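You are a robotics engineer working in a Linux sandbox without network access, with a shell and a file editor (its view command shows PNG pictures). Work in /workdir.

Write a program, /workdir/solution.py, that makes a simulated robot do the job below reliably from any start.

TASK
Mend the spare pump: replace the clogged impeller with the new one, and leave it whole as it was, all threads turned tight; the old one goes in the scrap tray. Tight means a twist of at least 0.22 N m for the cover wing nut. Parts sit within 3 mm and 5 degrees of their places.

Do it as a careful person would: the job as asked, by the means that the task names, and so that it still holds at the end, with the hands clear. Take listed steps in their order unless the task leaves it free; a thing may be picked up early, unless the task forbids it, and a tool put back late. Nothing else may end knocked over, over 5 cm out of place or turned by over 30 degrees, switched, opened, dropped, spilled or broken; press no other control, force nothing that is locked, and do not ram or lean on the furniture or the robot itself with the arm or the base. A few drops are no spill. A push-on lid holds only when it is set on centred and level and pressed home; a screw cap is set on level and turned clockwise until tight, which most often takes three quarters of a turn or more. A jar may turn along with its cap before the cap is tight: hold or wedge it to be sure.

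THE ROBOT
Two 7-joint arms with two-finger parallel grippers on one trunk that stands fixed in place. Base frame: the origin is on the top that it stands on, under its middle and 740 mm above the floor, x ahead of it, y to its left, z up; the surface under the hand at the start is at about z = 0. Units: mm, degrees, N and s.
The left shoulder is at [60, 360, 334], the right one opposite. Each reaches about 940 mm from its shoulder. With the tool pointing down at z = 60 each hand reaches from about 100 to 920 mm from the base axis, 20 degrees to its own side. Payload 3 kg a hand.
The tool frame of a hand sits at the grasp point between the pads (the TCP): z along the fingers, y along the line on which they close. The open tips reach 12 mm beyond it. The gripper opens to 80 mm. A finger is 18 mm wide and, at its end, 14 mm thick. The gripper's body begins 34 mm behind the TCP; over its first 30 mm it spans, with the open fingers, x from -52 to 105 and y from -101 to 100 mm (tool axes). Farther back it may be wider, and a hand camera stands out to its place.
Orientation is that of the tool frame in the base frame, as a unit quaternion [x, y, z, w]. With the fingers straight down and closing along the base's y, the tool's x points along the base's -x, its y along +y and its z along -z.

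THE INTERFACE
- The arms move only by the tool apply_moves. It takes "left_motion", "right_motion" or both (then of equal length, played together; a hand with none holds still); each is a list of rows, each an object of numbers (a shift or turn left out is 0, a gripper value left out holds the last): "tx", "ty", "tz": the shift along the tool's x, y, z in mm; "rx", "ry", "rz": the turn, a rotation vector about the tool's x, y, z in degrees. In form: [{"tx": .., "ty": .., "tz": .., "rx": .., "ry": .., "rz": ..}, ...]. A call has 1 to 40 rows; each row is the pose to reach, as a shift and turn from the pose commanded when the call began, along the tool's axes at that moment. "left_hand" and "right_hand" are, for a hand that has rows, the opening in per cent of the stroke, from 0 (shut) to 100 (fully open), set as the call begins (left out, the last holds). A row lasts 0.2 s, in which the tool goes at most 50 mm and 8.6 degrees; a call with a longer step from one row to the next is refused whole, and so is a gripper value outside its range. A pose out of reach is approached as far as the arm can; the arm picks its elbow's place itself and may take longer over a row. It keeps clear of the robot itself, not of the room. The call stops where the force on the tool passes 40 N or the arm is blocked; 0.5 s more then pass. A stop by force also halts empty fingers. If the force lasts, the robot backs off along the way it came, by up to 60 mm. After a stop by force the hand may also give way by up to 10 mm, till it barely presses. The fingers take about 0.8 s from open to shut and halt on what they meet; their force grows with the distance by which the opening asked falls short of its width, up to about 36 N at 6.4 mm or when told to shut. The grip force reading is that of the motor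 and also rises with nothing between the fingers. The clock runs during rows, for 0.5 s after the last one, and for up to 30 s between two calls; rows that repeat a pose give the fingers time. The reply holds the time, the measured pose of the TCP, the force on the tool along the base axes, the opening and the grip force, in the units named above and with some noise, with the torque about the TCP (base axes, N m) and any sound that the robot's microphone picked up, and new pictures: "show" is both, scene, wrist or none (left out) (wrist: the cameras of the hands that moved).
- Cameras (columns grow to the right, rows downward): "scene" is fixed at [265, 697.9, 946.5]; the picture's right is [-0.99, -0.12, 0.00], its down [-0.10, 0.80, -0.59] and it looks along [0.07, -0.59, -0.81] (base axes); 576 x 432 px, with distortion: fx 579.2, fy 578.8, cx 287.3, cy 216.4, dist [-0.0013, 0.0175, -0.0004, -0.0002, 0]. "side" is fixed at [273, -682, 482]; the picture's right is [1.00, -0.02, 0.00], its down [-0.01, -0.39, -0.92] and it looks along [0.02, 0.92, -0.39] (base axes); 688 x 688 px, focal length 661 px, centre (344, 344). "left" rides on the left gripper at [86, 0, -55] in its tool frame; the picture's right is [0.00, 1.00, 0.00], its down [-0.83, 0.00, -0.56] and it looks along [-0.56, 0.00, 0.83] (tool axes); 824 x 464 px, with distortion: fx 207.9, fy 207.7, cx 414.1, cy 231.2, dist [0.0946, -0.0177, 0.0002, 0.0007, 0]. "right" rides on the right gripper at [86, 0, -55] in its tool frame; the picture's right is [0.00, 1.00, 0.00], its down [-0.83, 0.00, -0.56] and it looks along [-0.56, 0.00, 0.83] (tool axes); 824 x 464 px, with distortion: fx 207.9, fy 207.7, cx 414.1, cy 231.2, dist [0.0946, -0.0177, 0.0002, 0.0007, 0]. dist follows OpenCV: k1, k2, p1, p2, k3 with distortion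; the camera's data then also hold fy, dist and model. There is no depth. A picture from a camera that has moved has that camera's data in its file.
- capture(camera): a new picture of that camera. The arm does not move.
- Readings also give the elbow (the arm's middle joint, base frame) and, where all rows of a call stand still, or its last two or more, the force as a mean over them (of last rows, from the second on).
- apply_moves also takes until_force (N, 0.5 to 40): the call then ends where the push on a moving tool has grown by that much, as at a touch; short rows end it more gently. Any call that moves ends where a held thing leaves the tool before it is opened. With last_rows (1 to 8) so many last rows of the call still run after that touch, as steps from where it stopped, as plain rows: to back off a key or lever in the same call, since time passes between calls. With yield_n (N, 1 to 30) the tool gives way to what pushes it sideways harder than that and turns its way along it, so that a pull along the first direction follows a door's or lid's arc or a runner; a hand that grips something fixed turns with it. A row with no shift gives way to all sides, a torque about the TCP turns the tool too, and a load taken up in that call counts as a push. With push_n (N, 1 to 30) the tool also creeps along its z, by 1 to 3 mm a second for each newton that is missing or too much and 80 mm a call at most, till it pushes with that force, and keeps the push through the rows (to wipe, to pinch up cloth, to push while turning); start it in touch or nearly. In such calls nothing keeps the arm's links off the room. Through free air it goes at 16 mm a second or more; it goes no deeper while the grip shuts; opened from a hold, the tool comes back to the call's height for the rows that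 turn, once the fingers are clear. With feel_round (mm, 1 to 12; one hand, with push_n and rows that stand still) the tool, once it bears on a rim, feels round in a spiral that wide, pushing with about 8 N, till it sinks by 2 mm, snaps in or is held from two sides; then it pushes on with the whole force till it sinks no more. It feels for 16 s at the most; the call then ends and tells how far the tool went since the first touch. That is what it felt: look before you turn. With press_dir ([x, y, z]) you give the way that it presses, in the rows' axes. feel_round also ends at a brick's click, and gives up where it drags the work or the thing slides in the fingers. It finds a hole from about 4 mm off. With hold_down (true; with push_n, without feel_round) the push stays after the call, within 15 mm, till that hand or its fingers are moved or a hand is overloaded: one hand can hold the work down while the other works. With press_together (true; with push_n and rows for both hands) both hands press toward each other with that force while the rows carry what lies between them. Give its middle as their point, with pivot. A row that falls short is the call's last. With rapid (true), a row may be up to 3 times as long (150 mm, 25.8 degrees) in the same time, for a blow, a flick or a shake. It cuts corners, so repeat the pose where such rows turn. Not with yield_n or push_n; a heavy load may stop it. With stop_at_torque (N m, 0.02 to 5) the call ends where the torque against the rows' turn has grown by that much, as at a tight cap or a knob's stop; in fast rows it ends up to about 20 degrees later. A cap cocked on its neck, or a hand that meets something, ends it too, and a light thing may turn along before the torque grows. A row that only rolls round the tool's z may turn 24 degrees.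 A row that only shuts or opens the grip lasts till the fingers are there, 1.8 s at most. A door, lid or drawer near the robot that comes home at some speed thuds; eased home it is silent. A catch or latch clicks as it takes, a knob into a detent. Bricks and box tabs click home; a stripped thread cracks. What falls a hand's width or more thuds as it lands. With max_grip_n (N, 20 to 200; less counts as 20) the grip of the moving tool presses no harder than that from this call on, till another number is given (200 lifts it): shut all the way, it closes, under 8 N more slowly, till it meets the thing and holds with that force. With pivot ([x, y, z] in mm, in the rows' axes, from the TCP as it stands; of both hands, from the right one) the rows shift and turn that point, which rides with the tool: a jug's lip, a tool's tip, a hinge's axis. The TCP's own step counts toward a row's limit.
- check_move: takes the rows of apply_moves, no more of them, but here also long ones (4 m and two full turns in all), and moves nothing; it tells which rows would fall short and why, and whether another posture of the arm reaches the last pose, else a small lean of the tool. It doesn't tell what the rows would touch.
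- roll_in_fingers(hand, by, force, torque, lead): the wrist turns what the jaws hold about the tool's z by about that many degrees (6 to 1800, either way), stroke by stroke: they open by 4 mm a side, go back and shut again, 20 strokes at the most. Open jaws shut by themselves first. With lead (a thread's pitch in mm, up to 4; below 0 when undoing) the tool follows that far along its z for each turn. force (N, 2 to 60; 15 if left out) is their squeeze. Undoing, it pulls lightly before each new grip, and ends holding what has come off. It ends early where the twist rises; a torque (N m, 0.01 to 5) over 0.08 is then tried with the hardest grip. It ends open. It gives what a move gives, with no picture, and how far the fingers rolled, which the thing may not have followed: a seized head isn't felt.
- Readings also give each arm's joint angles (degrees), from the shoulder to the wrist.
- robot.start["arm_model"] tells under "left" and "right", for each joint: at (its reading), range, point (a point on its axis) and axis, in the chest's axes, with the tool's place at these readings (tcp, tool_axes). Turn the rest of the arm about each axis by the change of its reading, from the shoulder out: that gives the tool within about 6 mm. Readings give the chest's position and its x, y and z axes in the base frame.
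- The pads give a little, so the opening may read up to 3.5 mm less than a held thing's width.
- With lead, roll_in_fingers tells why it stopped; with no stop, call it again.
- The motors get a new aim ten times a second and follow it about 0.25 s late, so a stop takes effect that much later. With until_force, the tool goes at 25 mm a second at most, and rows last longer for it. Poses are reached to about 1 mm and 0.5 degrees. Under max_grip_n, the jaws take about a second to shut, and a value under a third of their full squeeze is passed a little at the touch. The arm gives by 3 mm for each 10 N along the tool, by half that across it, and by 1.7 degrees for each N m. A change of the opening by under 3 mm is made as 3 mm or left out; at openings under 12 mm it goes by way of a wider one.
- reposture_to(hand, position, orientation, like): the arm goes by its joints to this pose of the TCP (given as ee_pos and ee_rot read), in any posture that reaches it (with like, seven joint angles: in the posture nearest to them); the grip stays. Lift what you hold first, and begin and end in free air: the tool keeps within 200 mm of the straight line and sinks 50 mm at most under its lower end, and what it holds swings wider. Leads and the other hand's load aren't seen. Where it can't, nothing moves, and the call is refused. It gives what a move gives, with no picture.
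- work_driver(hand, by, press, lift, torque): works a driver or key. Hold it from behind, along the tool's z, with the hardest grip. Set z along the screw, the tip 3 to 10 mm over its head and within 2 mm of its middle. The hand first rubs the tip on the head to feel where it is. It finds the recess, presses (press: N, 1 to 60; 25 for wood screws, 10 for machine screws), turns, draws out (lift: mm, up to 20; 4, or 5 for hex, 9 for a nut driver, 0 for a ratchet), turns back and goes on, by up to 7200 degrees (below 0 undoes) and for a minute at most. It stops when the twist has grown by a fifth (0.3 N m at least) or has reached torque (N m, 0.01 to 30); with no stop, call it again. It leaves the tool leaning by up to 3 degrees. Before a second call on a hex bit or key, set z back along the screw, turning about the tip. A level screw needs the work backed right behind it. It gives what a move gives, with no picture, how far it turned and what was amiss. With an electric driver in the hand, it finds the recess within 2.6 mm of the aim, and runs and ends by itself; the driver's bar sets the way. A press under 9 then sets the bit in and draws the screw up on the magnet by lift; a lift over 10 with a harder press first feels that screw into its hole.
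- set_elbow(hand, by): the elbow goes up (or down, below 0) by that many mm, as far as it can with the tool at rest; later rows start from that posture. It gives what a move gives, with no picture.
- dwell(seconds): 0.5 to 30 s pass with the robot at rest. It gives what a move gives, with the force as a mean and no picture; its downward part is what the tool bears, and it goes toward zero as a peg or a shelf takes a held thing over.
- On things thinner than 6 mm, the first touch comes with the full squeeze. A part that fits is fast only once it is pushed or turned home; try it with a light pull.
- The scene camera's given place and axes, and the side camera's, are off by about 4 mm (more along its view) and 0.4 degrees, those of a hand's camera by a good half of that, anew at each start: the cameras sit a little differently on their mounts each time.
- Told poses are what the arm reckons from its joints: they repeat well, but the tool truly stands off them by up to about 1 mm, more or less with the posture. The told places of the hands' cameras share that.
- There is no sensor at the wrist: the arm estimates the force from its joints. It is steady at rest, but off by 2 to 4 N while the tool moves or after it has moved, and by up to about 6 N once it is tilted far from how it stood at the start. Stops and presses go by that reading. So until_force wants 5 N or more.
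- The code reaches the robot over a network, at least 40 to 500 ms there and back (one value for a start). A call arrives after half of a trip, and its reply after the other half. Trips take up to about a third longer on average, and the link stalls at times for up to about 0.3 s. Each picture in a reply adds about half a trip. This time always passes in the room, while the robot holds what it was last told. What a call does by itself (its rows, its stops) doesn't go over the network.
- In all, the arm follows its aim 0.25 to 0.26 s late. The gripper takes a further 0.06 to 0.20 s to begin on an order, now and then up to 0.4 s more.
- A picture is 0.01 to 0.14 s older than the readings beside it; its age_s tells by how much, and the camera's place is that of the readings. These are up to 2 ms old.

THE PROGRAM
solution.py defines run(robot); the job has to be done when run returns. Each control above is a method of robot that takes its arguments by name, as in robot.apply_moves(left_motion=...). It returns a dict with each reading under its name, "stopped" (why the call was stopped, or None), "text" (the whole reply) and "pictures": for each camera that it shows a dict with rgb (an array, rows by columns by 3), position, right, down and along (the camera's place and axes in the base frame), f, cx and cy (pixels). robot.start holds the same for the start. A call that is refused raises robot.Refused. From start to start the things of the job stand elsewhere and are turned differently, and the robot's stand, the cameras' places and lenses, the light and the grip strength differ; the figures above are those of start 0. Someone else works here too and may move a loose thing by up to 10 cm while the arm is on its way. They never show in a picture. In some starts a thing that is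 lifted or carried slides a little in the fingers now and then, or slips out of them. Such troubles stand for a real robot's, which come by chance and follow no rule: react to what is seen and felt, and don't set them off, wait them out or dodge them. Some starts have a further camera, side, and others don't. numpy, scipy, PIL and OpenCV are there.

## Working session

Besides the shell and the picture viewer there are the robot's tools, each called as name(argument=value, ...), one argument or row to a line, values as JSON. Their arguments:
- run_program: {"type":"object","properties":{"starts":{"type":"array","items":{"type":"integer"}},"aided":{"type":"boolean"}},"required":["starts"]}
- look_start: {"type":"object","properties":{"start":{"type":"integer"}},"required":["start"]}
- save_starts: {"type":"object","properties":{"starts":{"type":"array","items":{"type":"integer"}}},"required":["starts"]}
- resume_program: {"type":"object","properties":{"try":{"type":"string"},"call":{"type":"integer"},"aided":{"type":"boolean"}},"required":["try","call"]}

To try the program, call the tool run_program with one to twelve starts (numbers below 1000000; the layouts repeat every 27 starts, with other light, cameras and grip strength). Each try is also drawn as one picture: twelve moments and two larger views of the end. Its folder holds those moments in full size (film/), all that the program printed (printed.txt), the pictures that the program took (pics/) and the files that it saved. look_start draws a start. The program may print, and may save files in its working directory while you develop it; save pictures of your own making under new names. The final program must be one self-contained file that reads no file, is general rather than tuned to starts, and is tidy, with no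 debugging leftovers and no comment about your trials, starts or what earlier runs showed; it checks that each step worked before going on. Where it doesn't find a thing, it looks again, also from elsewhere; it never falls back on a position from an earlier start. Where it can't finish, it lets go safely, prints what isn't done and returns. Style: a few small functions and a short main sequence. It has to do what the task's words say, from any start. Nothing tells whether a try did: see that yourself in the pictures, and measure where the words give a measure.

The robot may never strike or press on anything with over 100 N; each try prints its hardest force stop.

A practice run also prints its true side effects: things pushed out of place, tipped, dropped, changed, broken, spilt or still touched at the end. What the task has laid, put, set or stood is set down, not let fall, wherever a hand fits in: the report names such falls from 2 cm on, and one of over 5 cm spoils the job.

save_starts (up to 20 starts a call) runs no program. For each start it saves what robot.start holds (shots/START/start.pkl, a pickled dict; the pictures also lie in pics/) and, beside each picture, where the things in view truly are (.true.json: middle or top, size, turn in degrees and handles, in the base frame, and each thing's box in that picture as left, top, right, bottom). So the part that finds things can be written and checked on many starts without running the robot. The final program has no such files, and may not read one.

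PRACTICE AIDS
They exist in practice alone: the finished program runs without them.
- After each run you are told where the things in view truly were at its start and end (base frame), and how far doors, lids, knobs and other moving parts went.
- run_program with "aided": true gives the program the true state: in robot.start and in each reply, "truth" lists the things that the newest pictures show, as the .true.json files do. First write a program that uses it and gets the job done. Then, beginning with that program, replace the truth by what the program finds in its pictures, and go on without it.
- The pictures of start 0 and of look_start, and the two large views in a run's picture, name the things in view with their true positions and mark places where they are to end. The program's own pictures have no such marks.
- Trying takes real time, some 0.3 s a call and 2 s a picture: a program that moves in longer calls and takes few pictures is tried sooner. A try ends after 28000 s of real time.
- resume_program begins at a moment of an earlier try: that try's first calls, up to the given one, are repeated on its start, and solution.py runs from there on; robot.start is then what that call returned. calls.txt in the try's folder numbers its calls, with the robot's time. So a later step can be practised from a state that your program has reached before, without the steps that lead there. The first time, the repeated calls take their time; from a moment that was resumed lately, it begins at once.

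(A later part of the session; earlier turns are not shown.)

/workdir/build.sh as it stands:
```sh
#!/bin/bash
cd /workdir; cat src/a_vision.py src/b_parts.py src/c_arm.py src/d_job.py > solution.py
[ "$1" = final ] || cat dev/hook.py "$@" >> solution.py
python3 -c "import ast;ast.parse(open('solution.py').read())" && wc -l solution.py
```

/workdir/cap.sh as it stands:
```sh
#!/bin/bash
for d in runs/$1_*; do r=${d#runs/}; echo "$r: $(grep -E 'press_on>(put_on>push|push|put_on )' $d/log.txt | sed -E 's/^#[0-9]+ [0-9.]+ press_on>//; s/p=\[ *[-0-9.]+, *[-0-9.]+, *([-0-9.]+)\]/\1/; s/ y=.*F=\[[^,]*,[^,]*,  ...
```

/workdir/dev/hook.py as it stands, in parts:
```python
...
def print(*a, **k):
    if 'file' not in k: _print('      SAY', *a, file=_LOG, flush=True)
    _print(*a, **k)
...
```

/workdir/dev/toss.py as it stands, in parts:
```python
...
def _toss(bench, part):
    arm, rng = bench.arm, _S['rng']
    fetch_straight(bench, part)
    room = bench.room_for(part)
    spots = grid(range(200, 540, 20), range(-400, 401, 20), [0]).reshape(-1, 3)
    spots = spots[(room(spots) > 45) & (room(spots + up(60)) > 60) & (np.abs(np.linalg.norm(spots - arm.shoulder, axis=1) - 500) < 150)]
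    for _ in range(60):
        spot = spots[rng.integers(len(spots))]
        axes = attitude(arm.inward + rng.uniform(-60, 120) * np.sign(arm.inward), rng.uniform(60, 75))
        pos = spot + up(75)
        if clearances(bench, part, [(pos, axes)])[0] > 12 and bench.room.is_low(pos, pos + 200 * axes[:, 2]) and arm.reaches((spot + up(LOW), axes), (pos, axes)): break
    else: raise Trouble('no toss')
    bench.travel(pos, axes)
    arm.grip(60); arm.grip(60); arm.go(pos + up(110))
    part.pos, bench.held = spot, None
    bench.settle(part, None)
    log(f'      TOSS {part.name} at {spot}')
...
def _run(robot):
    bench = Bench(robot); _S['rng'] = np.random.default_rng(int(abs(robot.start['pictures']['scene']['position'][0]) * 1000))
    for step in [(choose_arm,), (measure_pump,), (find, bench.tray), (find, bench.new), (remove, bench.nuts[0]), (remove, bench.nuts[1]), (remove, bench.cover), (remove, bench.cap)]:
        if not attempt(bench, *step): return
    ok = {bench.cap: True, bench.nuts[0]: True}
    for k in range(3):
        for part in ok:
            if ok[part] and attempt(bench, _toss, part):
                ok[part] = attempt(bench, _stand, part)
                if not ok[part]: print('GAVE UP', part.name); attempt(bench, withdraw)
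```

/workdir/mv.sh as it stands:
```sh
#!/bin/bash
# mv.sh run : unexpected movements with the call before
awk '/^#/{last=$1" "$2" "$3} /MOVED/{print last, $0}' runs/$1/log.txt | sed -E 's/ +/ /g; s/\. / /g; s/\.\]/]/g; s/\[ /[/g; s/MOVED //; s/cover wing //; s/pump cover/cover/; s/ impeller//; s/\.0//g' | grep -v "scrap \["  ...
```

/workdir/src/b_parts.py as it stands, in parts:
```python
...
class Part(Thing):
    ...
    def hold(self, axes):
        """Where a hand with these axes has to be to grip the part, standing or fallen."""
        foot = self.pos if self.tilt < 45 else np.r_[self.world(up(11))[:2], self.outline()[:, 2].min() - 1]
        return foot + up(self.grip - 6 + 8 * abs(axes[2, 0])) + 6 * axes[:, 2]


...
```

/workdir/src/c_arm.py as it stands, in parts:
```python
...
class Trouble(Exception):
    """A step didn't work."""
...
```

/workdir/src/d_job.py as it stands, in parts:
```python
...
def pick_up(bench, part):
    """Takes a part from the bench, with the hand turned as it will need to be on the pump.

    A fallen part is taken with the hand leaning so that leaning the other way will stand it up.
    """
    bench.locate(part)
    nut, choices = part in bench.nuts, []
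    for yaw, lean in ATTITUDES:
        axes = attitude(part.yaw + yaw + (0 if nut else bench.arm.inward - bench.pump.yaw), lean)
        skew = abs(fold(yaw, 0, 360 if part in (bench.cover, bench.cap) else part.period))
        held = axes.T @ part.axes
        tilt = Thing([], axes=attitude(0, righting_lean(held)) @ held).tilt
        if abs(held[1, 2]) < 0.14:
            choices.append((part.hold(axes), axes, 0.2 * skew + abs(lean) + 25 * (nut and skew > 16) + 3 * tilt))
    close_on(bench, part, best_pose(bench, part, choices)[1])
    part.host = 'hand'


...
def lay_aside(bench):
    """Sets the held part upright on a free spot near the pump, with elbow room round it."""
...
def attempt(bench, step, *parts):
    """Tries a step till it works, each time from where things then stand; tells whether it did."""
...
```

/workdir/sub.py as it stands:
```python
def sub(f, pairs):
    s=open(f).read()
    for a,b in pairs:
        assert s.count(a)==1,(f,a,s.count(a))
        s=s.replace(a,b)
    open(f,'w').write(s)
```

```bash
cd /workdir && sed -n 760,900p runs/035_start146/log.txt | grep -v "inspect>\|FIT" | sed -E "s/ t=0\.[0-9]//; s/\(right hand\)|\(left hand\)//; s/stopped in row/row/; s/, /,/g; s/ +/ /g; s/'stops so far[^']*'//; s/; the commanded.*//" | cut -c1-150 | tail -42
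```

```text
#716 1398.2 close_on>travel>go p=[366.0,76.3,49.8] y=-154.2 F=[0.7,-0.2,1.0] Mz=-0.16 gap=47.6 [,'row 4 : TOUCH']
 SAY Trouble: row 4 : the force on the tool changed by as much as was asked
#717 1399.7 regroup>go p=[364.4,77.3,179.8] y=-154.2 F=[0.2,1.4,-0.8] Mz=-0.1 gap=47.6 []
 POSE wing nut clear=-16 yaw=25 tilt=12 at [368. 77.7 14. ]
#723 1406.6 close_on>travel>go p=[358.5,72.3,300.2] y=89.8 F=[0.1,0.3,-0.7] Mz=-0.1 gap=47.6 []
#724 1409.2 close_on>travel>go p=[367.8,78.8,299.8] y=25.1 t=12.0 F=[-0.3,-0.4,-0.5] Mz=-0.21 gap=47.6 []
#725 1420.3 close_on>travel>go p=[368.9,77.9,50.3] y=25.6 t=12.0 F=[-0.4,0.1,-0.4] Mz=-0.24 gap=47.6 [,'row 7 : TOUCH']
 SAY Trouble: row 7 : the force on the tool changed by as much as was asked
#726 1421.9 regroup>go p=[368.2,78.0,180.6] y=25.6 t=11.9 F=[-0.7,-0.4,-0.9] Mz=-0.23 gap=47.6 []
 POSE wing nut clear=-25 yaw=-154 tilt=0 at [366.9 76.9 12.5]
#734 1432.9 close_on>travel>go p=[366.3,77.1,179.2] y=-154.1 F=[-1.2,1.0,1.1] Mz=0.02 gap=47.6 []
#735 1439.3 close_on>travel>go p=[367.5,77.1,50.2] y=-154.3 F=[1.4,-1.3,0.6] Mz=-0.03 gap=47.6 [,'row 4 : TOUCH']
 SAY Trouble: row 4 : the force on the tool changed by as much as was asked
#736 1440.9 regroup>go p=[366.6,76.9,179.7] y=-154.7 F=[-0.8,0.4,-1.0] Mz=-0.13 gap=47.6 []
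 POSE wing nut clear=-16 yaw=26 tilt=12 at [367.7 77.6 14. ]
#742 1448.0 close_on>travel>go p=[358.3,73.0,300.5] y=89.8 F=[0.1,0.4,-0.7] Mz=-0.05 gap=47.6 []
#743 1450.7 close_on>travel>go p=[367.6,77.8,299.7] y=25.7 t=12.1 F=[0.0,-1.1,0.2] Mz=-0.14 gap=47.6 []
#744 1461.9 close_on>travel>go p=[368.6,77.7,50.4] y=25.9 t=12.0 F=[2.2,-2.3,2.7] Mz=-0.12 gap=47.6 [,'row 7 : TOUCH']
 SAY Trouble: row 7 : the force on the tool changed by as much as was asked
#745 1463.4 regroup>go p=[366.9,78.6,180.2] y=26.0 t=12.0 F=[0.0,0.6,0.1] Mz=-0.25 gap=47.6 []
 POSE wing nut clear=-25 yaw=-155 tilt=0 at [366.7 77.1 12.5]
#751 1471.6 close_on>travel>go p=[366.1,77.3,180.0] y=-154.2 F=[0.2,1.4,0.7] Mz=-0.15 gap=47.6 []
#752 1478.0 close_on>travel>go p=[367.3,76.6,50.0] y=-154.8 F=[-0.7,0.5,1.7] Mz=-0.22 gap=47.6 [,'row 4 : TOUCH']
 SAY Trouble: row 4 : the force on the tool changed by as much as was asked
#753 1479.6 regroup>go p=[366.4,78.5,180.6] y=-154.8 F=[1.1,0.9,-0.2] Mz=-0.18 gap=47.6 []
 POSE wing nut clear=-16 yaw=26 tilt=12 at [368. 77.6 14. ]
#759 1486.5 close_on>travel>go p=[357.9,72.1,300.7] y=89.9 F=[0.3,0.2,-0.5] Mz=-0.17 gap=47.6 []
#760 1489.0 close_on>travel>go p=[368.3,78.2,299.2] y=25.7 t=12.1 F=[-0.2,-0.5,1.3] Mz=-0.17 gap=47.6 []
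#761 1500.3 close_on>travel>go p=[369.7,78.6,49.9] y=26.2 t=11.7 F=[0.2,-1.3,1.2] Mz=-0.09 gap=47.6 [,'row 7 : TOUCH']
 SAY Trouble: row 7 : the force on the tool changed by as much as was asked
#762 1502.0 regroup>go p=[367.7,79.4,180.3] y=26.1 t=12.0 F=[0.0,-1.0,0.4] Mz=-0.22 gap=47.6 []
 POSE wing nut clear=-25 yaw=-154 tilt=0 at [366.8 76.9 12.5]
#770 1512.9 close_on>travel>go p=[368.0,76.7,179.9] y=-153.7 F=[-0.6,-0.7,-0.2] Mz=-0.07 gap=47.6 []
#771 1519.3 close_on>travel>go p=[367.0,76.5,50.2] y=-153.4 F=[1.7,-2.1,1.3] Mz=-0.18 gap=47.6 [,'row 4 : TOUCH']
 SAY Trouble: row 4 : the force on the tool changed by as much as was asked
#772 1520.9 regroup>go p=[365.5,77.9,179.6] y=-153.4 F=[0.7,1.0,-1.1] Mz=-0.23 gap=47.6 []
 POSE wing nut clear=-16 yaw=26 tilt=12 at [367.9 77.5 14. ]
#778 1527.9 close_on>travel>go p=[357.9,72.4,300.3] y=89.8 F=[-0.3,0.1,-0.1] Mz=-0.03 gap=47.6 []
#779 1530.4 close_on>travel>go p=[368.3,77.3,299.7] y=25.7 t=12.1 F=[0.2,0.0,1.1] Mz=-0.28 gap=47.6 []
#780 1541.7 close_on>travel>go p=[369.4,78.3,50.2] y=26.2 t=11.8 F=[0.5,-1.5,1.0] Mz=-0.16 gap=47.6 [,'row 7 : TOUCH']
 SAY Trouble: row 7 : the force on the tool changed by as much as was asked
END cpu 171
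```

```bash
cd /workdir && cp -r src dev/src_035 && python3 - <<'E'
from sub import sub
sub('src/d_job.py', [("""        if abs(held[1, 2]) < 0.14:
            choices.append((part.hold(axes), axes, 0.2 * skew + abs(lean) + 25 * (nut and skew > 16) + 3 * tilt))
""", """        cost = 0.2 * skew + abs(lean) + 25 * (nut and skew > 16) + 0.5 * tilt + 50 * (tilt > 35) + 90 * abs(held[1, 2])
        if abs(held[1, 2]) < 0.4:
            choices.append((part.hold(axes), axes, cost))
""")])
E
awk 'length>120' src/*.py; ./build.sh
```

```text
1316 solution.py
```

run_program(
  starts=[147,148,149,150,151,152,153,154,155,156,157,158],
  aided=true,
)

```text
start 147: the program ran to its end; ended at 1027 s after 935 calls; force stops 0; side effects: none; picture: runs/036_start147/film.png
truly, at the start (base frame, mm): new impeller middle [86.0, 186.0, 15.0], turned 5.0 degrees; pump cover middle [245.0, 200.0, 106.0], turned -90.0 degrees; shaft cap middle [245.0, 200.0, 105.0], turned -90.0 degrees; cover wing nut middle [245.0, 268.0, 105.0], turned -90.0 degrees; cover wing nut middle [245.0, 132.0, 105.0], turned -90.0 degrees; scrap top [263.0, 6.0, 4.0], turned -66.0 degrees; pump leaflet middle [576.0, 268.0, 133.0], turned -86.0 degrees; scrap tray middle [263.0, 6.0, 14.0], turned -66.0 degrees; spare pump body middle [258.0, 200.0, 53.0], turned -90.0 degrees
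truly, at the end (base frame, mm): new impeller middle [245.0, 200.0, 81.0], turned -30.0 degrees; pump cover middle [246.0, 201.0, 106.0], turned -90.0 degrees; shaft cap middle [245.0, 200.0, 105.0], turned -93.0 degrees; cover wing nut middle [245.0, 268.0, 105.0], turned -48.0 degrees; cover wing nut middle [245.0, 132.0, 105.0], turned -37.0 degrees; clogged impeller middle [264.0, 7.0, 19.0], turned -90.0 degrees; scrap top [263.0, 6.0, 4.0], turned -66.0 degrees; spare pump body middle [258.0, 200.0, 53.0], turned -90.0 degrees; scrap tray middle [263.0, 6.0, 14.0], turned -66.0 degrees; pump leaflet middle [576.0, 268.0, 133.0], turned -86.0 degrees; penlight middle [190.0, -160.0, 11.0], turned 1.0 degrees; grease tub middle [30.0, -120.0, 35.0], turned -86.0 degrees

start 148: the program ran to its end; ended at 1173 s after 978 calls; force stops 0; side effects: none; picture: runs/036_start148/film.png
truly, at the start (base frame, mm): new impeller middle [98.0, 98.0, 15.0], turned 10.0 degrees; pump cover middle [295.0, 200.0, 106.0], turned -90.0 degrees; shaft cap middle [295.0, 200.0, 105.0], turned -90.0 degrees; cover wing nut middle [295.0, 268.0, 105.0], turned -90.0 degrees; cover wing nut middle [295.0, 132.0, 105.0], turned -90.0 degrees; scrap top [332.0, 1.0, 4.0], turned -109.0 degrees; pump leaflet middle [609.0, 200.0, 133.0], turned -89.0 degrees; spare pump body middle [308.0, 200.0, 53.0], turned -90.0 degrees; scrap tray middle [332.0, 1.0, 14.0], turned -109.0 degrees
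truly, at the end (base frame, mm): new impeller middle [294.0, 200.0, 81.0], turned -90.0 degrees; pump cover middle [295.0, 200.0, 106.0], turned -90.0 degrees; shaft cap middle [295.0, 200.0, 105.0], turned -104.0 degrees; cover wing nut middle [295.0, 268.0, 105.0], turned 130.0 degrees; cover wing nut middle [295.0, 132.0, 105.0], turned -54.0 degrees; clogged impeller middle [332.0, 1.0, 19.0], turned -75.0 degrees; scrap top [332.0, 1.0, 4.0], turned -109.0 degrees; spare pump body middle [308.0, 200.0, 53.0], turned -90.0 degrees; scrap tray middle [332.0, 1.0, 14.0], turned -109.0 degrees; pump leaflet middle [609.0, 200.0, 133.0], turned -89.0 degrees; penlight middle [240.0, -160.0, 11.0], turned 1.0 degrees; grease tub middle [80.0, -120.0, 35.0], turned -86.0 degrees

start 149: the program ran to its end; ended at 1015 s after 907 calls; force stops 0; side effects: none; picture: runs/036_start149/film.png
truly, at the start (base frame, mm): new impeller middle [144.0, -96.0, 15.0], turned 146.0 degrees; pump cover middle [195.0, 150.0, 106.0], turned -90.0 degrees; shaft cap middle [195.0, 150.0, 105.0], turned -90.0 degrees; cover wing nut middle [195.0, 218.0, 105.0], turned -90.0 degrees; cover wing nut middle [195.0, 82.0, 105.0], turned -90.0 degrees; scrap top [278.0, -72.0, 4.0], turned -98.0 degrees; pump leaflet middle [521.0, 201.0, 133.0], turned -99.0 degrees
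truly, at the end (base frame, mm): new impeller middle [194.0, 150.0, 81.0], turned 150.0 degrees; pump cover middle [195.0, 150.0, 106.0], turned -90.0 degrees; shaft cap middle [195.0, 150.0, 105.0], turned -97.0 degrees; cover wing nut middle [195.0, 218.0, 105.0], turned 137.0 degrees; cover wing nut middle [195.0, 82.0, 105.0], turned -41.0 degrees; clogged impeller middle [279.0, -72.0, 19.0], turned -90.0 degrees; scrap top [278.0, -72.0, 4.0], turned -98.0 degrees; spare pump body middle [208.0, 150.0, 53.0], turned -90.0 degrees; scrap tray middle [278.0, -72.0, 14.0], turned -98.0 degrees; pump leaflet middle [521.0, 201.0, 133.0], turned -99.0 degrees; penlight middle [140.0, -210.0, 11.0], turned 1.0 degrees; grease tub middle [-20.0, -170.0, 35.0], turned -86.0 degrees

start 150: the program ran to its end; ended at 1009 s after 867 calls; force stops 0; side effects: none; picture: runs/036_start150/film.png
truly, at the start (base frame, mm): new impeller middle [116.0, 108.0, 15.0], turned 43.0 degrees; pump cover middle [295.0, 200.0, 106.0], turned -90.0 degrees; shaft cap middle [295.0, 200.0, 105.0], turned -90.0 degrees; cover wing nut middle [295.0, 268.0, 105.0], turned -90.0 degrees; cover wing nut middle [295.0, 132.0, 105.0], turned -90.0 degrees; scrap top [421.0, -31.0, 4.0], turned -98.0 degrees; pump leaflet middle [614.0, 195.0, 133.0], turned -93.0 degrees; scrap tray middle [421.0, -31.0, 14.0], turned -98.0 degrees; spare pump body middle [308.0, 200.0, 53.0], turned -90.0 degrees; penlight middle [240.0, -160.0, 11.0], turned 1.0 degrees
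truly, at the end (base frame, mm): new impeller middle [294.0, 200.0, 81.0], turned -90.0 degrees; pump cover middle [295.0, 200.0, 106.0], turned -90.0 degrees; shaft cap middle [295.0, 200.0, 105.0], turned -74.0 degrees; cover wing nut middle [295.0, 268.0, 105.0], turned 131.0 degrees; cover wing nut middle [294.0, 132.0, 105.0], turned -45.0 degrees; clogged impeller middle [423.0, -31.0, 19.0], turned -135.0 degrees; scrap top [421.0, -31.0, 4.0], turned -98.0 degrees; spare pump body middle [308.0, 200.0, 53.0], turned -90.0 degrees; scrap tray middle [421.0, -31.0, 14.0], turned -98.0 degrees; pump leaflet middle [614.0, 195.0, 133.0], turned -93.0 degrees; penlight middle [240.0, -160.0, 11.0], turned 1.0 degrees; grease tub middle [80.0, -120.0, 35.0], turned -86.0 degrees

start 151: the program ran to its end; ended at 1085 s after 961 calls; force stops 0; side effects: none; picture: runs/036_start151/film.png
truly, at the start (base frame, mm): new impeller middle [99.0, -2.0, 15.0], turned -4.0 degrees; pump cover middle [295.0, 200.0, 106.0], turned -90.0 degrees; shaft cap middle [295.0, 200.0, 105.0], turned -90.0 degrees; cover wing nut middle [295.0, 268.0, 105.0], turned -90.0 degrees; cover wing nut middle [295.0, 132.0, 105.0], turned -90.0 degrees; scrap top [410.0, -9.0, 4.0], turned -41.0 degrees; pump leaflet middle [667.0, 191.0, 133.0], turned -85.0 degrees; scrap tray middle [410.0, -9.0, 14.0], turned -41.0 degrees
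truly, at the end (base frame, mm): new impeller middle [294.0, 198.0, 81.0], turned 90.0 degrees; pump cover middle [293.0, 198.0, 106.0], turned -90.0 degrees; shaft cap middle [294.0, 198.0, 105.0], turned -83.0 degrees; cover wing nut middle [294.0, 266.0, 105.0], turned 138.0 degrees; cover wing nut middle [294.0, 130.0, 105.0], turned -48.0 degrees; clogged impeller middle [410.0, -9.0, 19.0], turned -90.0 degrees; scrap top [410.0, -9.0, 4.0], turned -41.0 degrees; spare pump body middle [307.0, 198.0, 53.0], turned -90.0 degrees; scrap tray middle [410.0, -9.0, 14.0], turned -41.0 degrees; penlight middle [240.0, -160.0, 11.0], turned 1.0 degrees; grease tub middle [79.0, -120.0, 35.0], turned -86.0 degrees; pump leaflet middle [667.0, 191.0, 133.0], turned -85.0 degrees
Trouble: the fingers don't get round the new impeller
Trouble: the fingers don't get round the new impeller

start 152: the program ran to its end; ended at 1107 s after 894 calls; force stops 0; side effects: none; picture: runs/036_start152/film.png
truly, at the start (base frame, mm): new impeller middle [141.0, -20.0, 15.0], turned 98.0 degrees; pump cover middle [295.0, 150.0, 106.0], turned -90.0 degrees; cover wing nut middle [295.0, 218.0, 105.0], turned -90.0 degrees; cover wing nut middle [295.0, 82.0, 105.0], turned -90.0 degrees; scrap top [353.0, -82.0, 4.0], turned -86.0 degrees; pump leaflet middle [658.0, 193.0, 133.0], turned -94.0 degrees
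truly, at the end (base frame, mm): new impeller middle [295.0, 150.0, 81.0], turned 29.0 degrees; pump cover middle [294.0, 150.0, 106.0], turned -90.0 degrees; shaft cap middle [295.0, 150.0, 105.0], turned -55.0 degrees; cover wing nut middle [295.0, 218.0, 105.0], turned 132.0 degrees; cover wing nut middle [295.0, 82.0, 105.0], turned -52.0 degrees; clogged impeller middle [354.0, -82.0, 19.0], turned -60.0 degrees; scrap top [353.0, -82.0, 4.0], turned -85.0 degrees; spare pump body middle [308.0, 150.0, 53.0], turned -90.0 degrees; scrap tray middle [353.0, -82.0, 14.0], turned -85.0 degrees; penlight middle [240.0, -210.0, 11.0], turned 1.0 degrees; grease tub middle [80.0, -170.0, 35.0], turned -86.0 degrees; pump leaflet middle [658.0, 193.0, 133.0], turned -94.0 degrees

start 153: the program ran to its end; ended at 970 s after 892 calls; force stops 0; side effects: none; picture: runs/036_start153/film.png
truly, at the start (base frame, mm): new impeller middle [85.0, 133.0, 15.0], turned 31.0 degrees; pump cover middle [245.0, 150.0, 106.0], turned -90.0 degrees; shaft cap middle [245.0, 150.0, 105.0], turned -90.0 degrees; cover wing nut middle [245.0, 218.0, 105.0], turned -90.0 degrees; cover wing nut middle [245.0, 82.0, 105.0], turned -90.0 degrees; scrap top [347.0, -90.0, 4.0], turned -84.0 degrees; pump leaflet middle [544.0, 104.0, 133.0], turned -92.0 degrees; scrap tray middle [347.0, -90.0, 14.0], turned -84.0 degrees; spare pump body middle [258.0, 150.0, 53.0], turned -90.0 degrees
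truly, at the end (base frame, mm): new impeller middle [245.0, 150.0, 81.0], turned 89.0 degrees; pump cover middle [245.0, 150.0, 106.0], turned -90.0 degrees; shaft cap middle [245.0, 150.0, 105.0], turned -89.0 degrees; cover wing nut middle [245.0, 218.0, 105.0], turned 130.0 degrees; cover wing nut middle [245.0, 82.0, 105.0], turned -44.0 degrees; clogged impeller middle [347.0, -89.0, 19.0], turned -135.0 degrees; scrap top [347.0, -90.0, 4.0], turned -84.0 degrees; spare pump body middle [259.0, 149.0, 53.0], turned -90.0 degrees; scrap tray middle [347.0, -90.0, 14.0], turned -84.0 degrees; pump leaflet middle [544.0, 104.0, 133.0], turned -92.0 degrees; penlight middle [190.0, -210.0, 11.0], turned 1.0 degrees; grease tub middle [30.0, -170.0, 35.0], turned -86.0 degrees

start 154: the program ran to its end; ended at 995 s after 869 calls; force stops 0; side effects: none; picture: runs/036_start154/film.png
truly, at the start (base frame, mm): new impeller middle [134.0, 89.0, 15.0], turned -1.0 degrees; pump cover middle [295.0, 200.0, 106.0], turned -90.0 degrees; shaft cap middle [295.0, 200.0, 105.0], turned -90.0 degrees; cover wing nut middle [295.0, 268.0, 105.0], turned -90.0 degrees; cover wing nut middle [295.0, 132.0, 105.0], turned -90.0 degrees; scrap top [267.0, -25.0, 4.0], turned -72.0 degrees; pump leaflet middle [538.0, 298.0, 133.0], turned -85.0 degrees; spare pump body middle [308.0, 200.0, 53.0], turned -90.0 degrees
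truly, at the end (base frame, mm): new impeller middle [295.0, 200.0, 81.0], turned -90.0 degrees; pump cover middle [295.0, 200.0, 106.0], turned -90.0 degrees; shaft cap middle [295.0, 200.0, 105.0], turned -82.0 degrees; cover wing nut middle [295.0, 268.0, 105.0], turned 133.0 degrees; cover wing nut middle [295.0, 132.0, 105.0], turned -39.0 degrees; clogged impeller middle [268.0, -24.0, 19.0], turned -104.0 degrees; scrap top [267.0, -25.0, 4.0], turned -72.0 degrees; spare pump body middle [308.0, 200.0, 53.0], turned -90.0 degrees; scrap tray middle [267.0, -25.0, 14.0], turned -72.0 degrees; pump leaflet middle [538.0, 298.0, 133.0], turned -85.0 degrees; penlight middle [240.0, -160.0, 11.0], turned 1.0 degrees; grease tub middle [80.0, -120.0, 35.0], turned -86.0 degrees

start 155: the program ran to its end; ended at 1134 s after 851 calls; force stops 0; side effects: none; picture: runs/036_start155/film.png
truly, at the start (base frame, mm): new impeller middle [283.0, 391.0, 15.0], turned 68.0 degrees; pump cover middle [295.0, 200.0, 106.0], turned -90.0 degrees; shaft cap middle [295.0, 200.0, 105.0], turned -90.0 degrees; cover wing nut middle [295.0, 268.0, 105.0], turned -90.0 degrees; cover wing nut middle [295.0, 132.0, 105.0], turned -90.0 degrees; scrap top [263.0, -27.0, 4.0], turned -76.0 degrees; pump leaflet middle [588.0, 293.0, 133.0], turned -86.0 degrees; spare pump body middle [308.0, 200.0, 53.0], turned -90.0 degrees; scrap tray middle [263.0, -27.0, 14.0], turned -76.0 degrees
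truly, at the end (base frame, mm): new impeller middle [295.0, 200.0, 81.0], turned 90.0 degrees; pump cover middle [295.0, 201.0, 106.0], turned -90.0 degrees; shaft cap middle [295.0, 200.0, 105.0], turned -72.0 degrees; cover wing nut middle [295.0, 268.0, 105.0], turned 133.0 degrees; cover wing nut middle [295.0, 132.0, 105.0], turned -48.0 degrees; clogged impeller middle [263.0, -26.0, 19.0], turned -105.0 degrees; scrap top [263.0, -27.0, 4.0], turned -76.0 degrees; spare pump body middle [308.0, 200.0, 53.0], turned -90.0 degrees; scrap tray middle [263.0, -27.0, 14.0], turned -76.0 degrees; pump leaflet middle [588.0, 293.0, 133.0], turned -86.0 degrees; penlight middle [240.0, -160.0, 11.0], turned 1.0 degrees; grease tub middle [80.0, -120.0, 35.0], turned -86.0 degrees

start 156: the program ran to its end; ended at 1148 s after 938 calls; force stops 0; side effects: none; picture: runs/036_start156/film.png
truly, at the start (base frame, mm): new impeller middle [101.0, 132.0, 15.0], turned -164.0 degrees; pump cover middle [245.0, 200.0, 106.0], turned -90.0 degrees; shaft cap middle [245.0, 200.0, 105.0], turned -90.0 degrees; cover wing nut middle [245.0, 268.0, 105.0], turned -90.0 degrees; cover wing nut middle [245.0, 132.0, 105.0], turned -90.0 degrees; scrap top [322.0, -37.0, 4.0], turned -92.0 degrees; pump leaflet middle [598.0, 201.0, 133.0], turned -104.0 degrees; scrap tray middle [322.0, -37.0, 14.0], turned -92.0 degrees
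truly, at the end (base frame, mm): new impeller middle [245.0, 200.0, 81.0], turned -90.0 degrees; pump cover middle [245.0, 201.0, 106.0], turned -90.0 degrees; shaft cap middle [245.0, 200.0, 105.0], turned -81.0 degrees; cover wing nut middle [245.0, 268.0, 105.0], turned 130.0 degrees; cover wing nut middle [245.0, 132.0, 105.0], turned -44.0 degrees; clogged impeller middle [323.0, -35.0, 19.0], turned -60.0 degrees; scrap top [322.0, -37.0, 4.0], turned -92.0 degrees; spare pump body middle [258.0, 200.0, 53.0], turned -90.0 degrees; scrap tray middle [322.0, -37.0, 14.0], turned -92.0 degrees; pump leaflet middle [598.0, 201.0, 133.0], turned -104.0 degrees; penlight middle [190.0, -160.0, 11.0], turned 1.0 degrees; grease tub middle [30.0, -120.0, 35.0], turned -86.0 degrees

start 157: the program ran to its end; ended at 1079 s after 927 calls; force stops 0; side effects: none; picture: runs/036_start157/film.png
truly, at the start (base frame, mm): new impeller middle [119.0, -12.0, 15.0], turned 7.0 degrees; pump cover middle [245.0, 150.0, 106.0], turned -90.0 degrees; shaft cap middle [245.0, 150.0, 105.0], turned -90.0 degrees; cover wing nut middle [245.0, 218.0, 105.0], turned -90.0 degrees; cover wing nut middle [245.0, 82.0, 105.0], turned -90.0 degrees; scrap top [280.0, -49.0, 4.0], turned -117.0 degrees; pump leaflet middle [521.0, 234.0, 133.0], turned -98.0 degrees; scrap tray middle [280.0, -49.0, 14.0], turned -117.0 degrees
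truly, at the end (base frame, mm): new impeller middle [245.0, 150.0, 81.0], turned -90.0 degrees; pump cover middle [245.0, 151.0, 106.0], turned -90.0 degrees; shaft cap middle [245.0, 150.0, 105.0], turned -66.0 degrees; cover wing nut middle [245.0, 218.0, 105.0], turned 128.0 degrees; cover wing nut middle [245.0, 82.0, 105.0], turned -44.0 degrees; clogged impeller middle [280.0, -48.0, 19.0], turned -90.0 degrees; scrap top [280.0, -49.0, 4.0], turned -117.0 degrees; spare pump body middle [258.0, 150.0, 53.0], turned -90.0 degrees; scrap tray middle [280.0, -49.0, 14.0], turned -117.0 degrees; pump leaflet middle [521.0, 234.0, 133.0], turned -98.0 degrees; penlight middle [190.0, -210.0, 11.0], turned 1.0 degrees; grease tub middle [30.0, -170.0, 35.0], turned -86.0 degrees

start 158: the program ran to its end; ended at 929 s after 902 calls; force stops 0; side effects: none; picture: runs/036_start158/film.png
truly, at the start (base frame, mm): new impeller middle [220.0, -8.0, 15.0], turned 93.0 degrees; pump cover middle [245.0, 150.0, 106.0], turned -90.0 degrees; shaft cap middle [245.0, 150.0, 105.0], turned -90.0 degrees; cover wing nut middle [245.0, 218.0, 105.0], turned -90.0 degrees; cover wing nut middle [245.0, 82.0, 105.0], turned -90.0 degrees; scrap top [382.0, -114.0, 4.0], turned -102.0 degrees; pump leaflet middle [605.0, 57.0, 133.0], turned -82.0 degrees; spare pump body middle [258.0, 150.0, 53.0], turned -90.0 degrees; scrap tray middle [382.0, -114.0, 14.0], turned -102.0 degrees
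truly, at the end (base frame, mm): new impeller middle [245.0, 150.0, 81.0], turned 90.0 degrees; pump cover middle [245.0, 150.0, 106.0], turned -91.0 degrees; shaft cap middle [245.0, 150.0, 105.0], turned -93.0 degrees; cover wing nut middle [246.0, 218.0, 105.0], turned 139.0 degrees; cover wing nut middle [244.0, 82.0, 105.0], turned 127.0 degrees; clogged impeller middle [383.0, -113.0, 19.0], turned -150.0 degrees; scrap top [382.0, -114.0, 4.0], turned -102.0 degrees; spare pump body middle [258.0, 150.0, 53.0], turned -91.0 degrees; scrap tray middle [382.0, -114.0, 14.0], turned -102.0 degrees; pump leaflet middle [605.0, 57.0, 133.0], turned -82.0 degrees; penlight middle [190.0, -210.0, 11.0], turned 1.0 degrees; grease tub middle [30.0, -170.0, 35.0], turned -86.0 degrees
```

```bash
cd /workdir && n=$(grep -n "SAY" runs/036_start151/log.txt | head -1 | cut -d: -f1); sed -n "$((n-14)),$((n+40))p" runs/036_start151/log.txt | sed -E "s/ t=0\.[0-9]//; s/\(right hand\)|\(left hand\)//; s/stopped in row/row/; s/, /,/g; s/ +/ /g; s/; the commanded.*//" | cut -c1-160; for s in $(seq 147 158); do echo "== $s"; ./mv.sh 036_start$s | cut -c1-170 | head -8; done
```

```text
#219 470.0 set_down>look>look p=[408.6,-9.2,68.5] y=90.0 F=[1.6,0.5,-0.8] Mz=-0.07 gap=47.9 
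 FIT clogged impeller q=0.87 n=0 at [409.7 -9. 4. ] yaw=-8.1 tilt=0.0 err=[-0.3 -0. 0. ] eyaw=0 tilt=0
#221 472.2 inspect>travel>go p=[410.6,-9.9,192.4] y=90.0 F=[0.5,1.1,0.7] Mz=-0.1 gap=47.9 
#222 473.4 inspect>look>look p=[410.6,-9.9,191.9] y=90.0 F=[0.3,1.2,0.8] Mz=-0.08 gap=47.9 
#224 476.3 inspect>travel>go p=[199.8,-1.1,185.7] y=89.7 F=[1.1,-0.3,0.8] Mz=0.12 gap=47.9 
#225 477.5 inspect>look>look p=[199.7,-1.2,185.7] y=89.8 F=[1.0,0.7,0.3] Mz=0.12 gap=47.9 
 FIT new impeller q=0.90 n=0 at [98.7 -1. 0. ] yaw=17.7 tilt=0.0 err=[-0.3 1. 0. ] eyaw=-0 tilt=0
 POSE new impeller clear=-16 yaw=-177 tilt=12 at [100. -0.9 31. ]
#227 481.7 close_on>travel>go p=[99.7,-0.7,180.3] y=-177.0 t=12.0 F=[1.5,0.6,0.5] Mz=-0.06 gap=47.9 
#228 487.5 close_on>travel>go p=[100.5,-0.4,59.1] y=-177.1 t=11.9 F=[0.8,0.5,1.7] Mz=0.13 gap=47.9 
#229 488.7 close_on>look>look p=[100.6,-0.4,58.9] y=-177.2 t=11.9 F=[0.9,0.3,1.8] Mz=0.1 gap=47.9 
 FIT new impeller q=0.92 n=0 at [98.1 -1.7 0. ] yaw=17.6 tilt=0.0 err=[-0.9 0.3 0. ] eyaw=-0 tilt=0
#230 490.2 pick_up>close_on>go p=[99.3,-1.9,55.6] y=-177.1 t=12.1 F=[-0.4,0.9,1.9] Mz=0.07 gap=47.9 
#231 492.4 pick_up>close_on>push p=[100.0,-1.5,38.9] y=-177.1 t=12.1 F=[-0.6,0.3,0.9] Mz=-0.13 gap=47.9 ['row 5 : TOUCH']
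 SAY Trouble: the fingers don't get round the new impeller
#232 494.7 regroup>go p=[100.0,-2.2,179.9] y=-177.1 t=11.8 F=[-0.2,1.0,-0.5] Mz=-0.12 gap=47.9 
#235 498.6 inspect>travel>go p=[200.2,-1.2,185.5] y=89.7 F=[-1.8,0.2,0.9] Mz=0.02 gap=47.9 
#236 499.8 inspect>look>look p=[200.0,-1.1,185.4] y=89.9 F=[-2.0,0.5,0.8] Mz=0.01 gap=47.9 
 FIT new impeller q=0.86 n=0 at [98.7 -1.2 0. ] yaw=17.3 tilt=0.0 err=[-0.3 0.8 0. ] eyaw=-1 tilt=0
 POSE new impeller clear=-13 yaw=2 tilt=42 at [102.7 -1.1 33.3]
#238 504.3 close_on>travel>go p=[102.6,-1.3,180.2] y=2.4 t=42.1 F=[1.3,-0.2,2.5] Mz=-0.08 gap=47.9 
#239 510.1 close_on>travel>go p=[102.6,-0.4,61.6] y=2.2 t=42.2 F=[-0.8,0.8,2.4] Mz=0.2 gap=47.9 
#240 511.2 close_on>look>look p=[102.9,-0.5,61.7] y=2.1 t=42.1 F=[-0.8,0.8,2.3] Mz=0.2 gap=47.9 
 FIT new impeller q=0.77 n=0 at [97.6 -1.5 0. ] yaw=17.9 tilt=0.0 err=[-1.4 0.5 0. ] eyaw=0 tilt=0
#241 512.8 pick_up>close_on>go p=[101.3,-0.9,58.1] y=2.9 t=41.8 F=[-1.0,0.8,2.6] Mz=0.16 gap=47.9 
#242 515.0 pick_up>close_on>push p=[101.2,-1.2,37.7] y=2.8 t=41.8 F=[-0.8,-0.7,1.1] Mz=-0.19 gap=47.9 ['row 5 : TOUCH']
 SAY Trouble: the fingers don't get round the new impeller
#243 516.8 regroup>go p=[101.9,-2.1,179.2] y=2.6 t=41.5 F=[0.0,0.2,0.6] Mz=-0.13 gap=47.9 
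#246 520.9 inspect>travel>go p=[199.5,-0.3,185.5] y=90.2 F=[-0.7,0.9,-1.3] Mz=-0.08 gap=47.9 
#247 522.1 inspect>look>look p=[199.5,-0.3,185.4] y=90.0 F=[-0.8,0.7,-1.5] Mz=-0.07 gap=47.9 
 FIT new impeller q=0.87 n=0 at [98.8 -1.5 0. ] yaw=17.6 tilt=0.0 err=[-0.2 0.5 0. ] eyaw=-0 tilt=0
 POSE new impeller clear=-16 yaw=48 tilt=42 at [101.5 1.5 33.3]
#249 525.5 close_on>travel>go p=[101.7,1.1,180.3] y=47.7 t=42.0 F=[2.4,1.2,2.5] Mz=0.16 gap=47.9 
#250 531.2 close_on>travel>go p=[100.6,1.1,61.1] y=47.9 t=42.0 F=[1.6,1.7,1.5] Mz=0.28 gap=47.9 
#251 532.5 close_on>look>look p=[100.7,1.2,61.0] y=47.9 t=42.0 F=[1.5,1.7,1.5] Mz=0.29 gap=47.9 
 FIT new impeller q=0.89 n=0 at [97.8 -2.8 0. ] yaw=17.5 tilt=0.0 err=[-1.2 -0.8 0. ] eyaw=-0 tilt=0
#252 534.1 pick_up>close_on>go p=[100.8,1.5,58.9] y=47.5 t=42.1 F=[1.9,1.4,3.6] Mz=0.24 gap=47.9 
#253 535.5 pick_up>close_on>go p=[101.2,0.5,57.9] y=47.5 t=42.1 F=[1.5,0.9,2.7] Mz=0.25 gap=47.9 
#254 537.4 pick_up>close_on>push p=[100.9,0.5,33.5] y=47.5 t=42.2 F=[1.4,0.4,1.6] Mz=0.3 gap=47.9 
#255 538.6 close_on>look>look p=[100.8,0.3,33.5] y=47.5 t=42.1 F=[1.3,0.8,1.8] Mz=0.32 gap=47.9 
 FIT new impeller q=0.85 n=0 at [97.8 -2.7 0. ] yaw=17.9 tilt=0.0 err=[-1.2 -0.7 0. ] eyaw=0 tilt=0
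#256 540.3 pick_up>close_on>go p=[100.5,0.5,33.4] y=47.7 t=41.9 F=[1.7,0.4,1.9] Mz=0.19 gap=47.9 
#257 541.9 pick_up>close_on>grip p=[100.5,0.5,33.4] y=47.7 t=41.9 F=[1.6,0.5,1.7] Mz=0.19 gap=21.4 
 POSE new impeller clear=16 yaw=150 tilt=42 at [ 436.3 -257.9 33.5]
#259 544.5 set_down>travel>go p=[100.6,0.3,180.2] y=47.7 t=41.9 F=[1.1,1.0,-0.7] Mz=0.13 gap=21.4 
#260 548.8 set_down>travel>go p=[436.8,-257.5,179.6] y=149.9 t=41.8 F=[1.6,1.2,-2.3] Mz=0.34 gap=21.4 
#261 553.8 set_down>travel>go p=[436.5,-258.0,78.8] y=149.9 t=41.8 F=[2.2,0.8,-1.9] Mz=0.43 gap=21.4 
#262 555.0 set_down>look>look p=[436.5,-257.8,78.8] y=149.9 t=41.8 F=[2.2,1.0,-1.4] Mz=0.42 gap=21.4 
 FIT new impeller q=0.82 n=0 at [ 439.5 -259.2 44.6] yaw=119.3 tilt=0.4 err=[ 0.5 -0.2 -0.4] eyaw=-1 tilt=0
 FIT new impeller q=0.87 POOR n=126 at [ 439.5 -259.2 44.6] yaw=119.3 tilt=0.4 err=[ 0.5 -0.2 -0.4] eyaw=-1 tilt=0
#263 562.4 lay_aside>set_down>go p=[436.2,-257.2,42.3] y=150.4 t=41.8 F=[1.3,-0.5,-0.6] Mz=0.65 gap=21.4 
#264 564.8 lay_aside>set_down>push p=[436.7,-257.9,33.9] y=150.3 t=41.8 F=[2.4,0.4,-0.9] Mz=0.58 gap=21.4 ['row 7 : TOUCH']
#265 566.4 set_down>let_go>grip p=[436.7,-257.9,33.8] y=150.3 t=41.8 F=[2.7,0.1,-0.6] Mz=0.59 gap=48.4 
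#266 567.6 set_down>let_go>go p=[435.8,-258.7,68.9] y=149.9 t=41.8 F=[3.0,0.4,-0.6] Mz=0.23 gap=48.4 
#267 568.9 set_down>look>look p=[436.2,-258.3,68.5] y=149.8 t=41.9 F=[1.7,0.4,0.1] Mz=0.31 gap=48.4 
== 147
== 148
#43 79.1 fetch>unscrew>roll nut [295 268 105] y-90 t0 -> [295 268 105] y-38 t0 z[94, 116] | hand [-1 -0.4 -2.4] y-180 -> [-1.8 0.1 -2.4] y157
#98 222.1 fetch>unscrew>roll nut [295 132 105] y-90 t0 -> [295 132 105] y-37 t0 z[94, 116] | hand [-0.8 -0.5 -2.8] y179 -> [-1 0.1 -3.1] y157
#256 583.2 set_down>travel>go new [98 99 314] y10 t0 -> [408 -67 313] y-143 t6 z[293, 333] | hand [-5.2 -0.4 -15.4] y173 -> [-5.2 -0.6 -15.2] y171
#257 584.8 set_down>travel>go new [408 -67 313] y-143 t6 -> [439 -81 313] y-158 t0 z[298, 328] | hand [-5.2 -0.6 -15.2] y171 -> [-6.5 -0.6 -16.6] y172
#316 721.6 press_on>let_go>grip shaft cap [295 200 106] y-97 t0 -> [295 200 106] y-104 t0 z[98, 114] | hand [-1.2 -0.3 -4.7] y172 -> [-0.3 -0.9 -4.6] y165
== 149
#41 69.5 fetch>unscrew>roll nut [195 218 105] y-90 t0 -> [195 218 105] y-38 t0 z[94, 116] | hand [0.4 0.1 -1.8] y-180 -> [0.2 0.1 -2 ] y157
#95 211.3 fetch>unscrew>roll nut [195 82 105] y-90 t0 -> [195 82 105] y-37 t0 z[94, 116] | hand [1.3 -0 -2.8] y179 -> [1.2 -0.1 -2.9] y157
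#198 435.8 set_down>travel>go shaft cap [195 150 116] y-90 t0 -> [195 150 307] y-105 t0 z[299, 315] | hand [0.1 0.3 -5.5] y180 -> [0.4 -0.4 -6.6] y165
== 150
== 151
== 152
#44 81.3 fetch>unscrew>roll nut [295 218 105] y-90 t0 -> [295 218 105] y-38 t0 z[94, 116] | hand [0.3 -0.6 -2.6] y180 -> [-0.9 -0.7 -2.8] y157
#99 225.8 fetch>unscrew>roll nut [295 82 105] y-90 t0 -> [295 82 105] y-38 t0 z[94, 116] | hand [0.7 -0.5 -2.4] y-180 -> [-0.1 -0.5 -2.8] y157
== 153
== 154
#44 71.9 fetch>unscrew>roll nut [295 268 105] y-90 t0 -> [295 268 105] y-38 t0 z[94, 116] | hand [0 -0.1 -2.5] y-180 -> [0.9 0.4 -2.8] y157
#98 207.9 fetch>unscrew>roll nut [295 132 105] y-90 t0 -> [295 132 105] y-38 t0 z[94, 116] | hand [0.8 -0 -3.1] y-180 -> [1.4 0.1 -3.3] y157
#150 335.9 fetch>take_off>push cover [295 200 106] y-90 t0 -> [296 200 121] y-90 t0 z[96, 147] | hand [0.5 0.6 -16.2] y180 -> [0.5 -0.3 -30 ] y180
#228 502.9 watch_pump>travel>go new [134 88 166] y-1 t0 -> [295 201 165] y-75 t0 z[150, 180] | hand [0.2 0.4 -14.3] y-171 -> [0.5 -0 -14.6] y-157
#323 709.1 screw_on>start_thread>put_on nut [296 269 116] y174 t0 -> [295 268 113] y177 t0 z[101, 124] | hand [-0.4 -0.4 -1.8] y-1 -> [0.4 -0.1 -1.5] y3
== 155
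#43 90.8 fetch>unscrew>roll nut [295 268 105] y-90 t0 -> [295 268 105] y-37 t0 z[94, 116] | hand [-0.6 -0.4 -1.7] y180 -> [-0.6 0.2 -2 ] y157
#99 254.8 fetch>unscrew>roll nut [295 132 105] y-90 t0 -> [295 132 105] y-38 t0 z[94, 116] | hand [0.2 -0.3 -2.8] y-179 -> [0.6 0.1 -3 ] y157
== 156
#45 85.6 fetch>unscrew>roll nut [245 268 105] y-90 t0 -> [245 268 105] y-37 t0 z[94, 116] | hand [-0.9 1 -2.3] y180 -> [-0.3 -0.1 -2.1] y157
#101 241.8 fetch>unscrew>roll nut [245 132 105] y-90 t0 -> [245 132 105] y-37 t0 z[94, 116] | hand [0.9 0.8 -2.8] y180 -> [0.6 -0.1 -3.2] y157
== 157
#42 68.2 fetch>unscrew>roll nut [245 218 105] y-90 t0 -> [245 218 105] y-38 t0 z[94, 116] | hand [-0.5 0.2 -1.9] y180 -> [-0.1 0.2 -2.1] y157
#97 210.6 fetch>unscrew>roll nut [245 82 105] y-90 t0 -> [245 82 105] y-38 t0 z[94, 116] | hand [0.1 0.2 -2.9] y-180 -> [0.5 -0.1 -3.1] y157
#345 770.8 screw_on>start_thread>put_on nut [244 220 116] y175 t0 -> [245 218 113] y171 t0 z[101, 124] | hand [0.1 -0.2 -2.6] y-0 -> [0 -0.1 -1.8] y-4
== 158
#41 64.7 fetch>unscrew>roll nut [245 218 105] y-90 t0 -> [245 218 105] y-38 t0 z[94, 116] | hand [-0.1 -0.1 -1.9] y-180 -> [-0.8 -0.3 -2.3] y157
#95 187.7 fetch>unscrew>roll nut [245 82 105] y-90 t0 -> [245 82 105] y-38 t0 z[94, 116] | hand [0 0 -2.9] y-180 -> [0 -0.1 -3.1] y157
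```

```bash
cd /workdir && cp -r src dev/src_036 && python3 - <<'E'
from sub import sub
sub('dev/toss.py', [("    else: raise Trouble('no toss')\n", "    else: return lay_aside(bench)\n"),
("if not ok[part]: print('GAVE UP', part.name); attempt(bench, withdraw)", "if not ok[part]: print('GAVE UP', part.name); attempt(bench, withdraw)\n    attempt(bench, withdraw)")])
E
./build.sh dev/toss.py
```

```text
1362 solution.py
```

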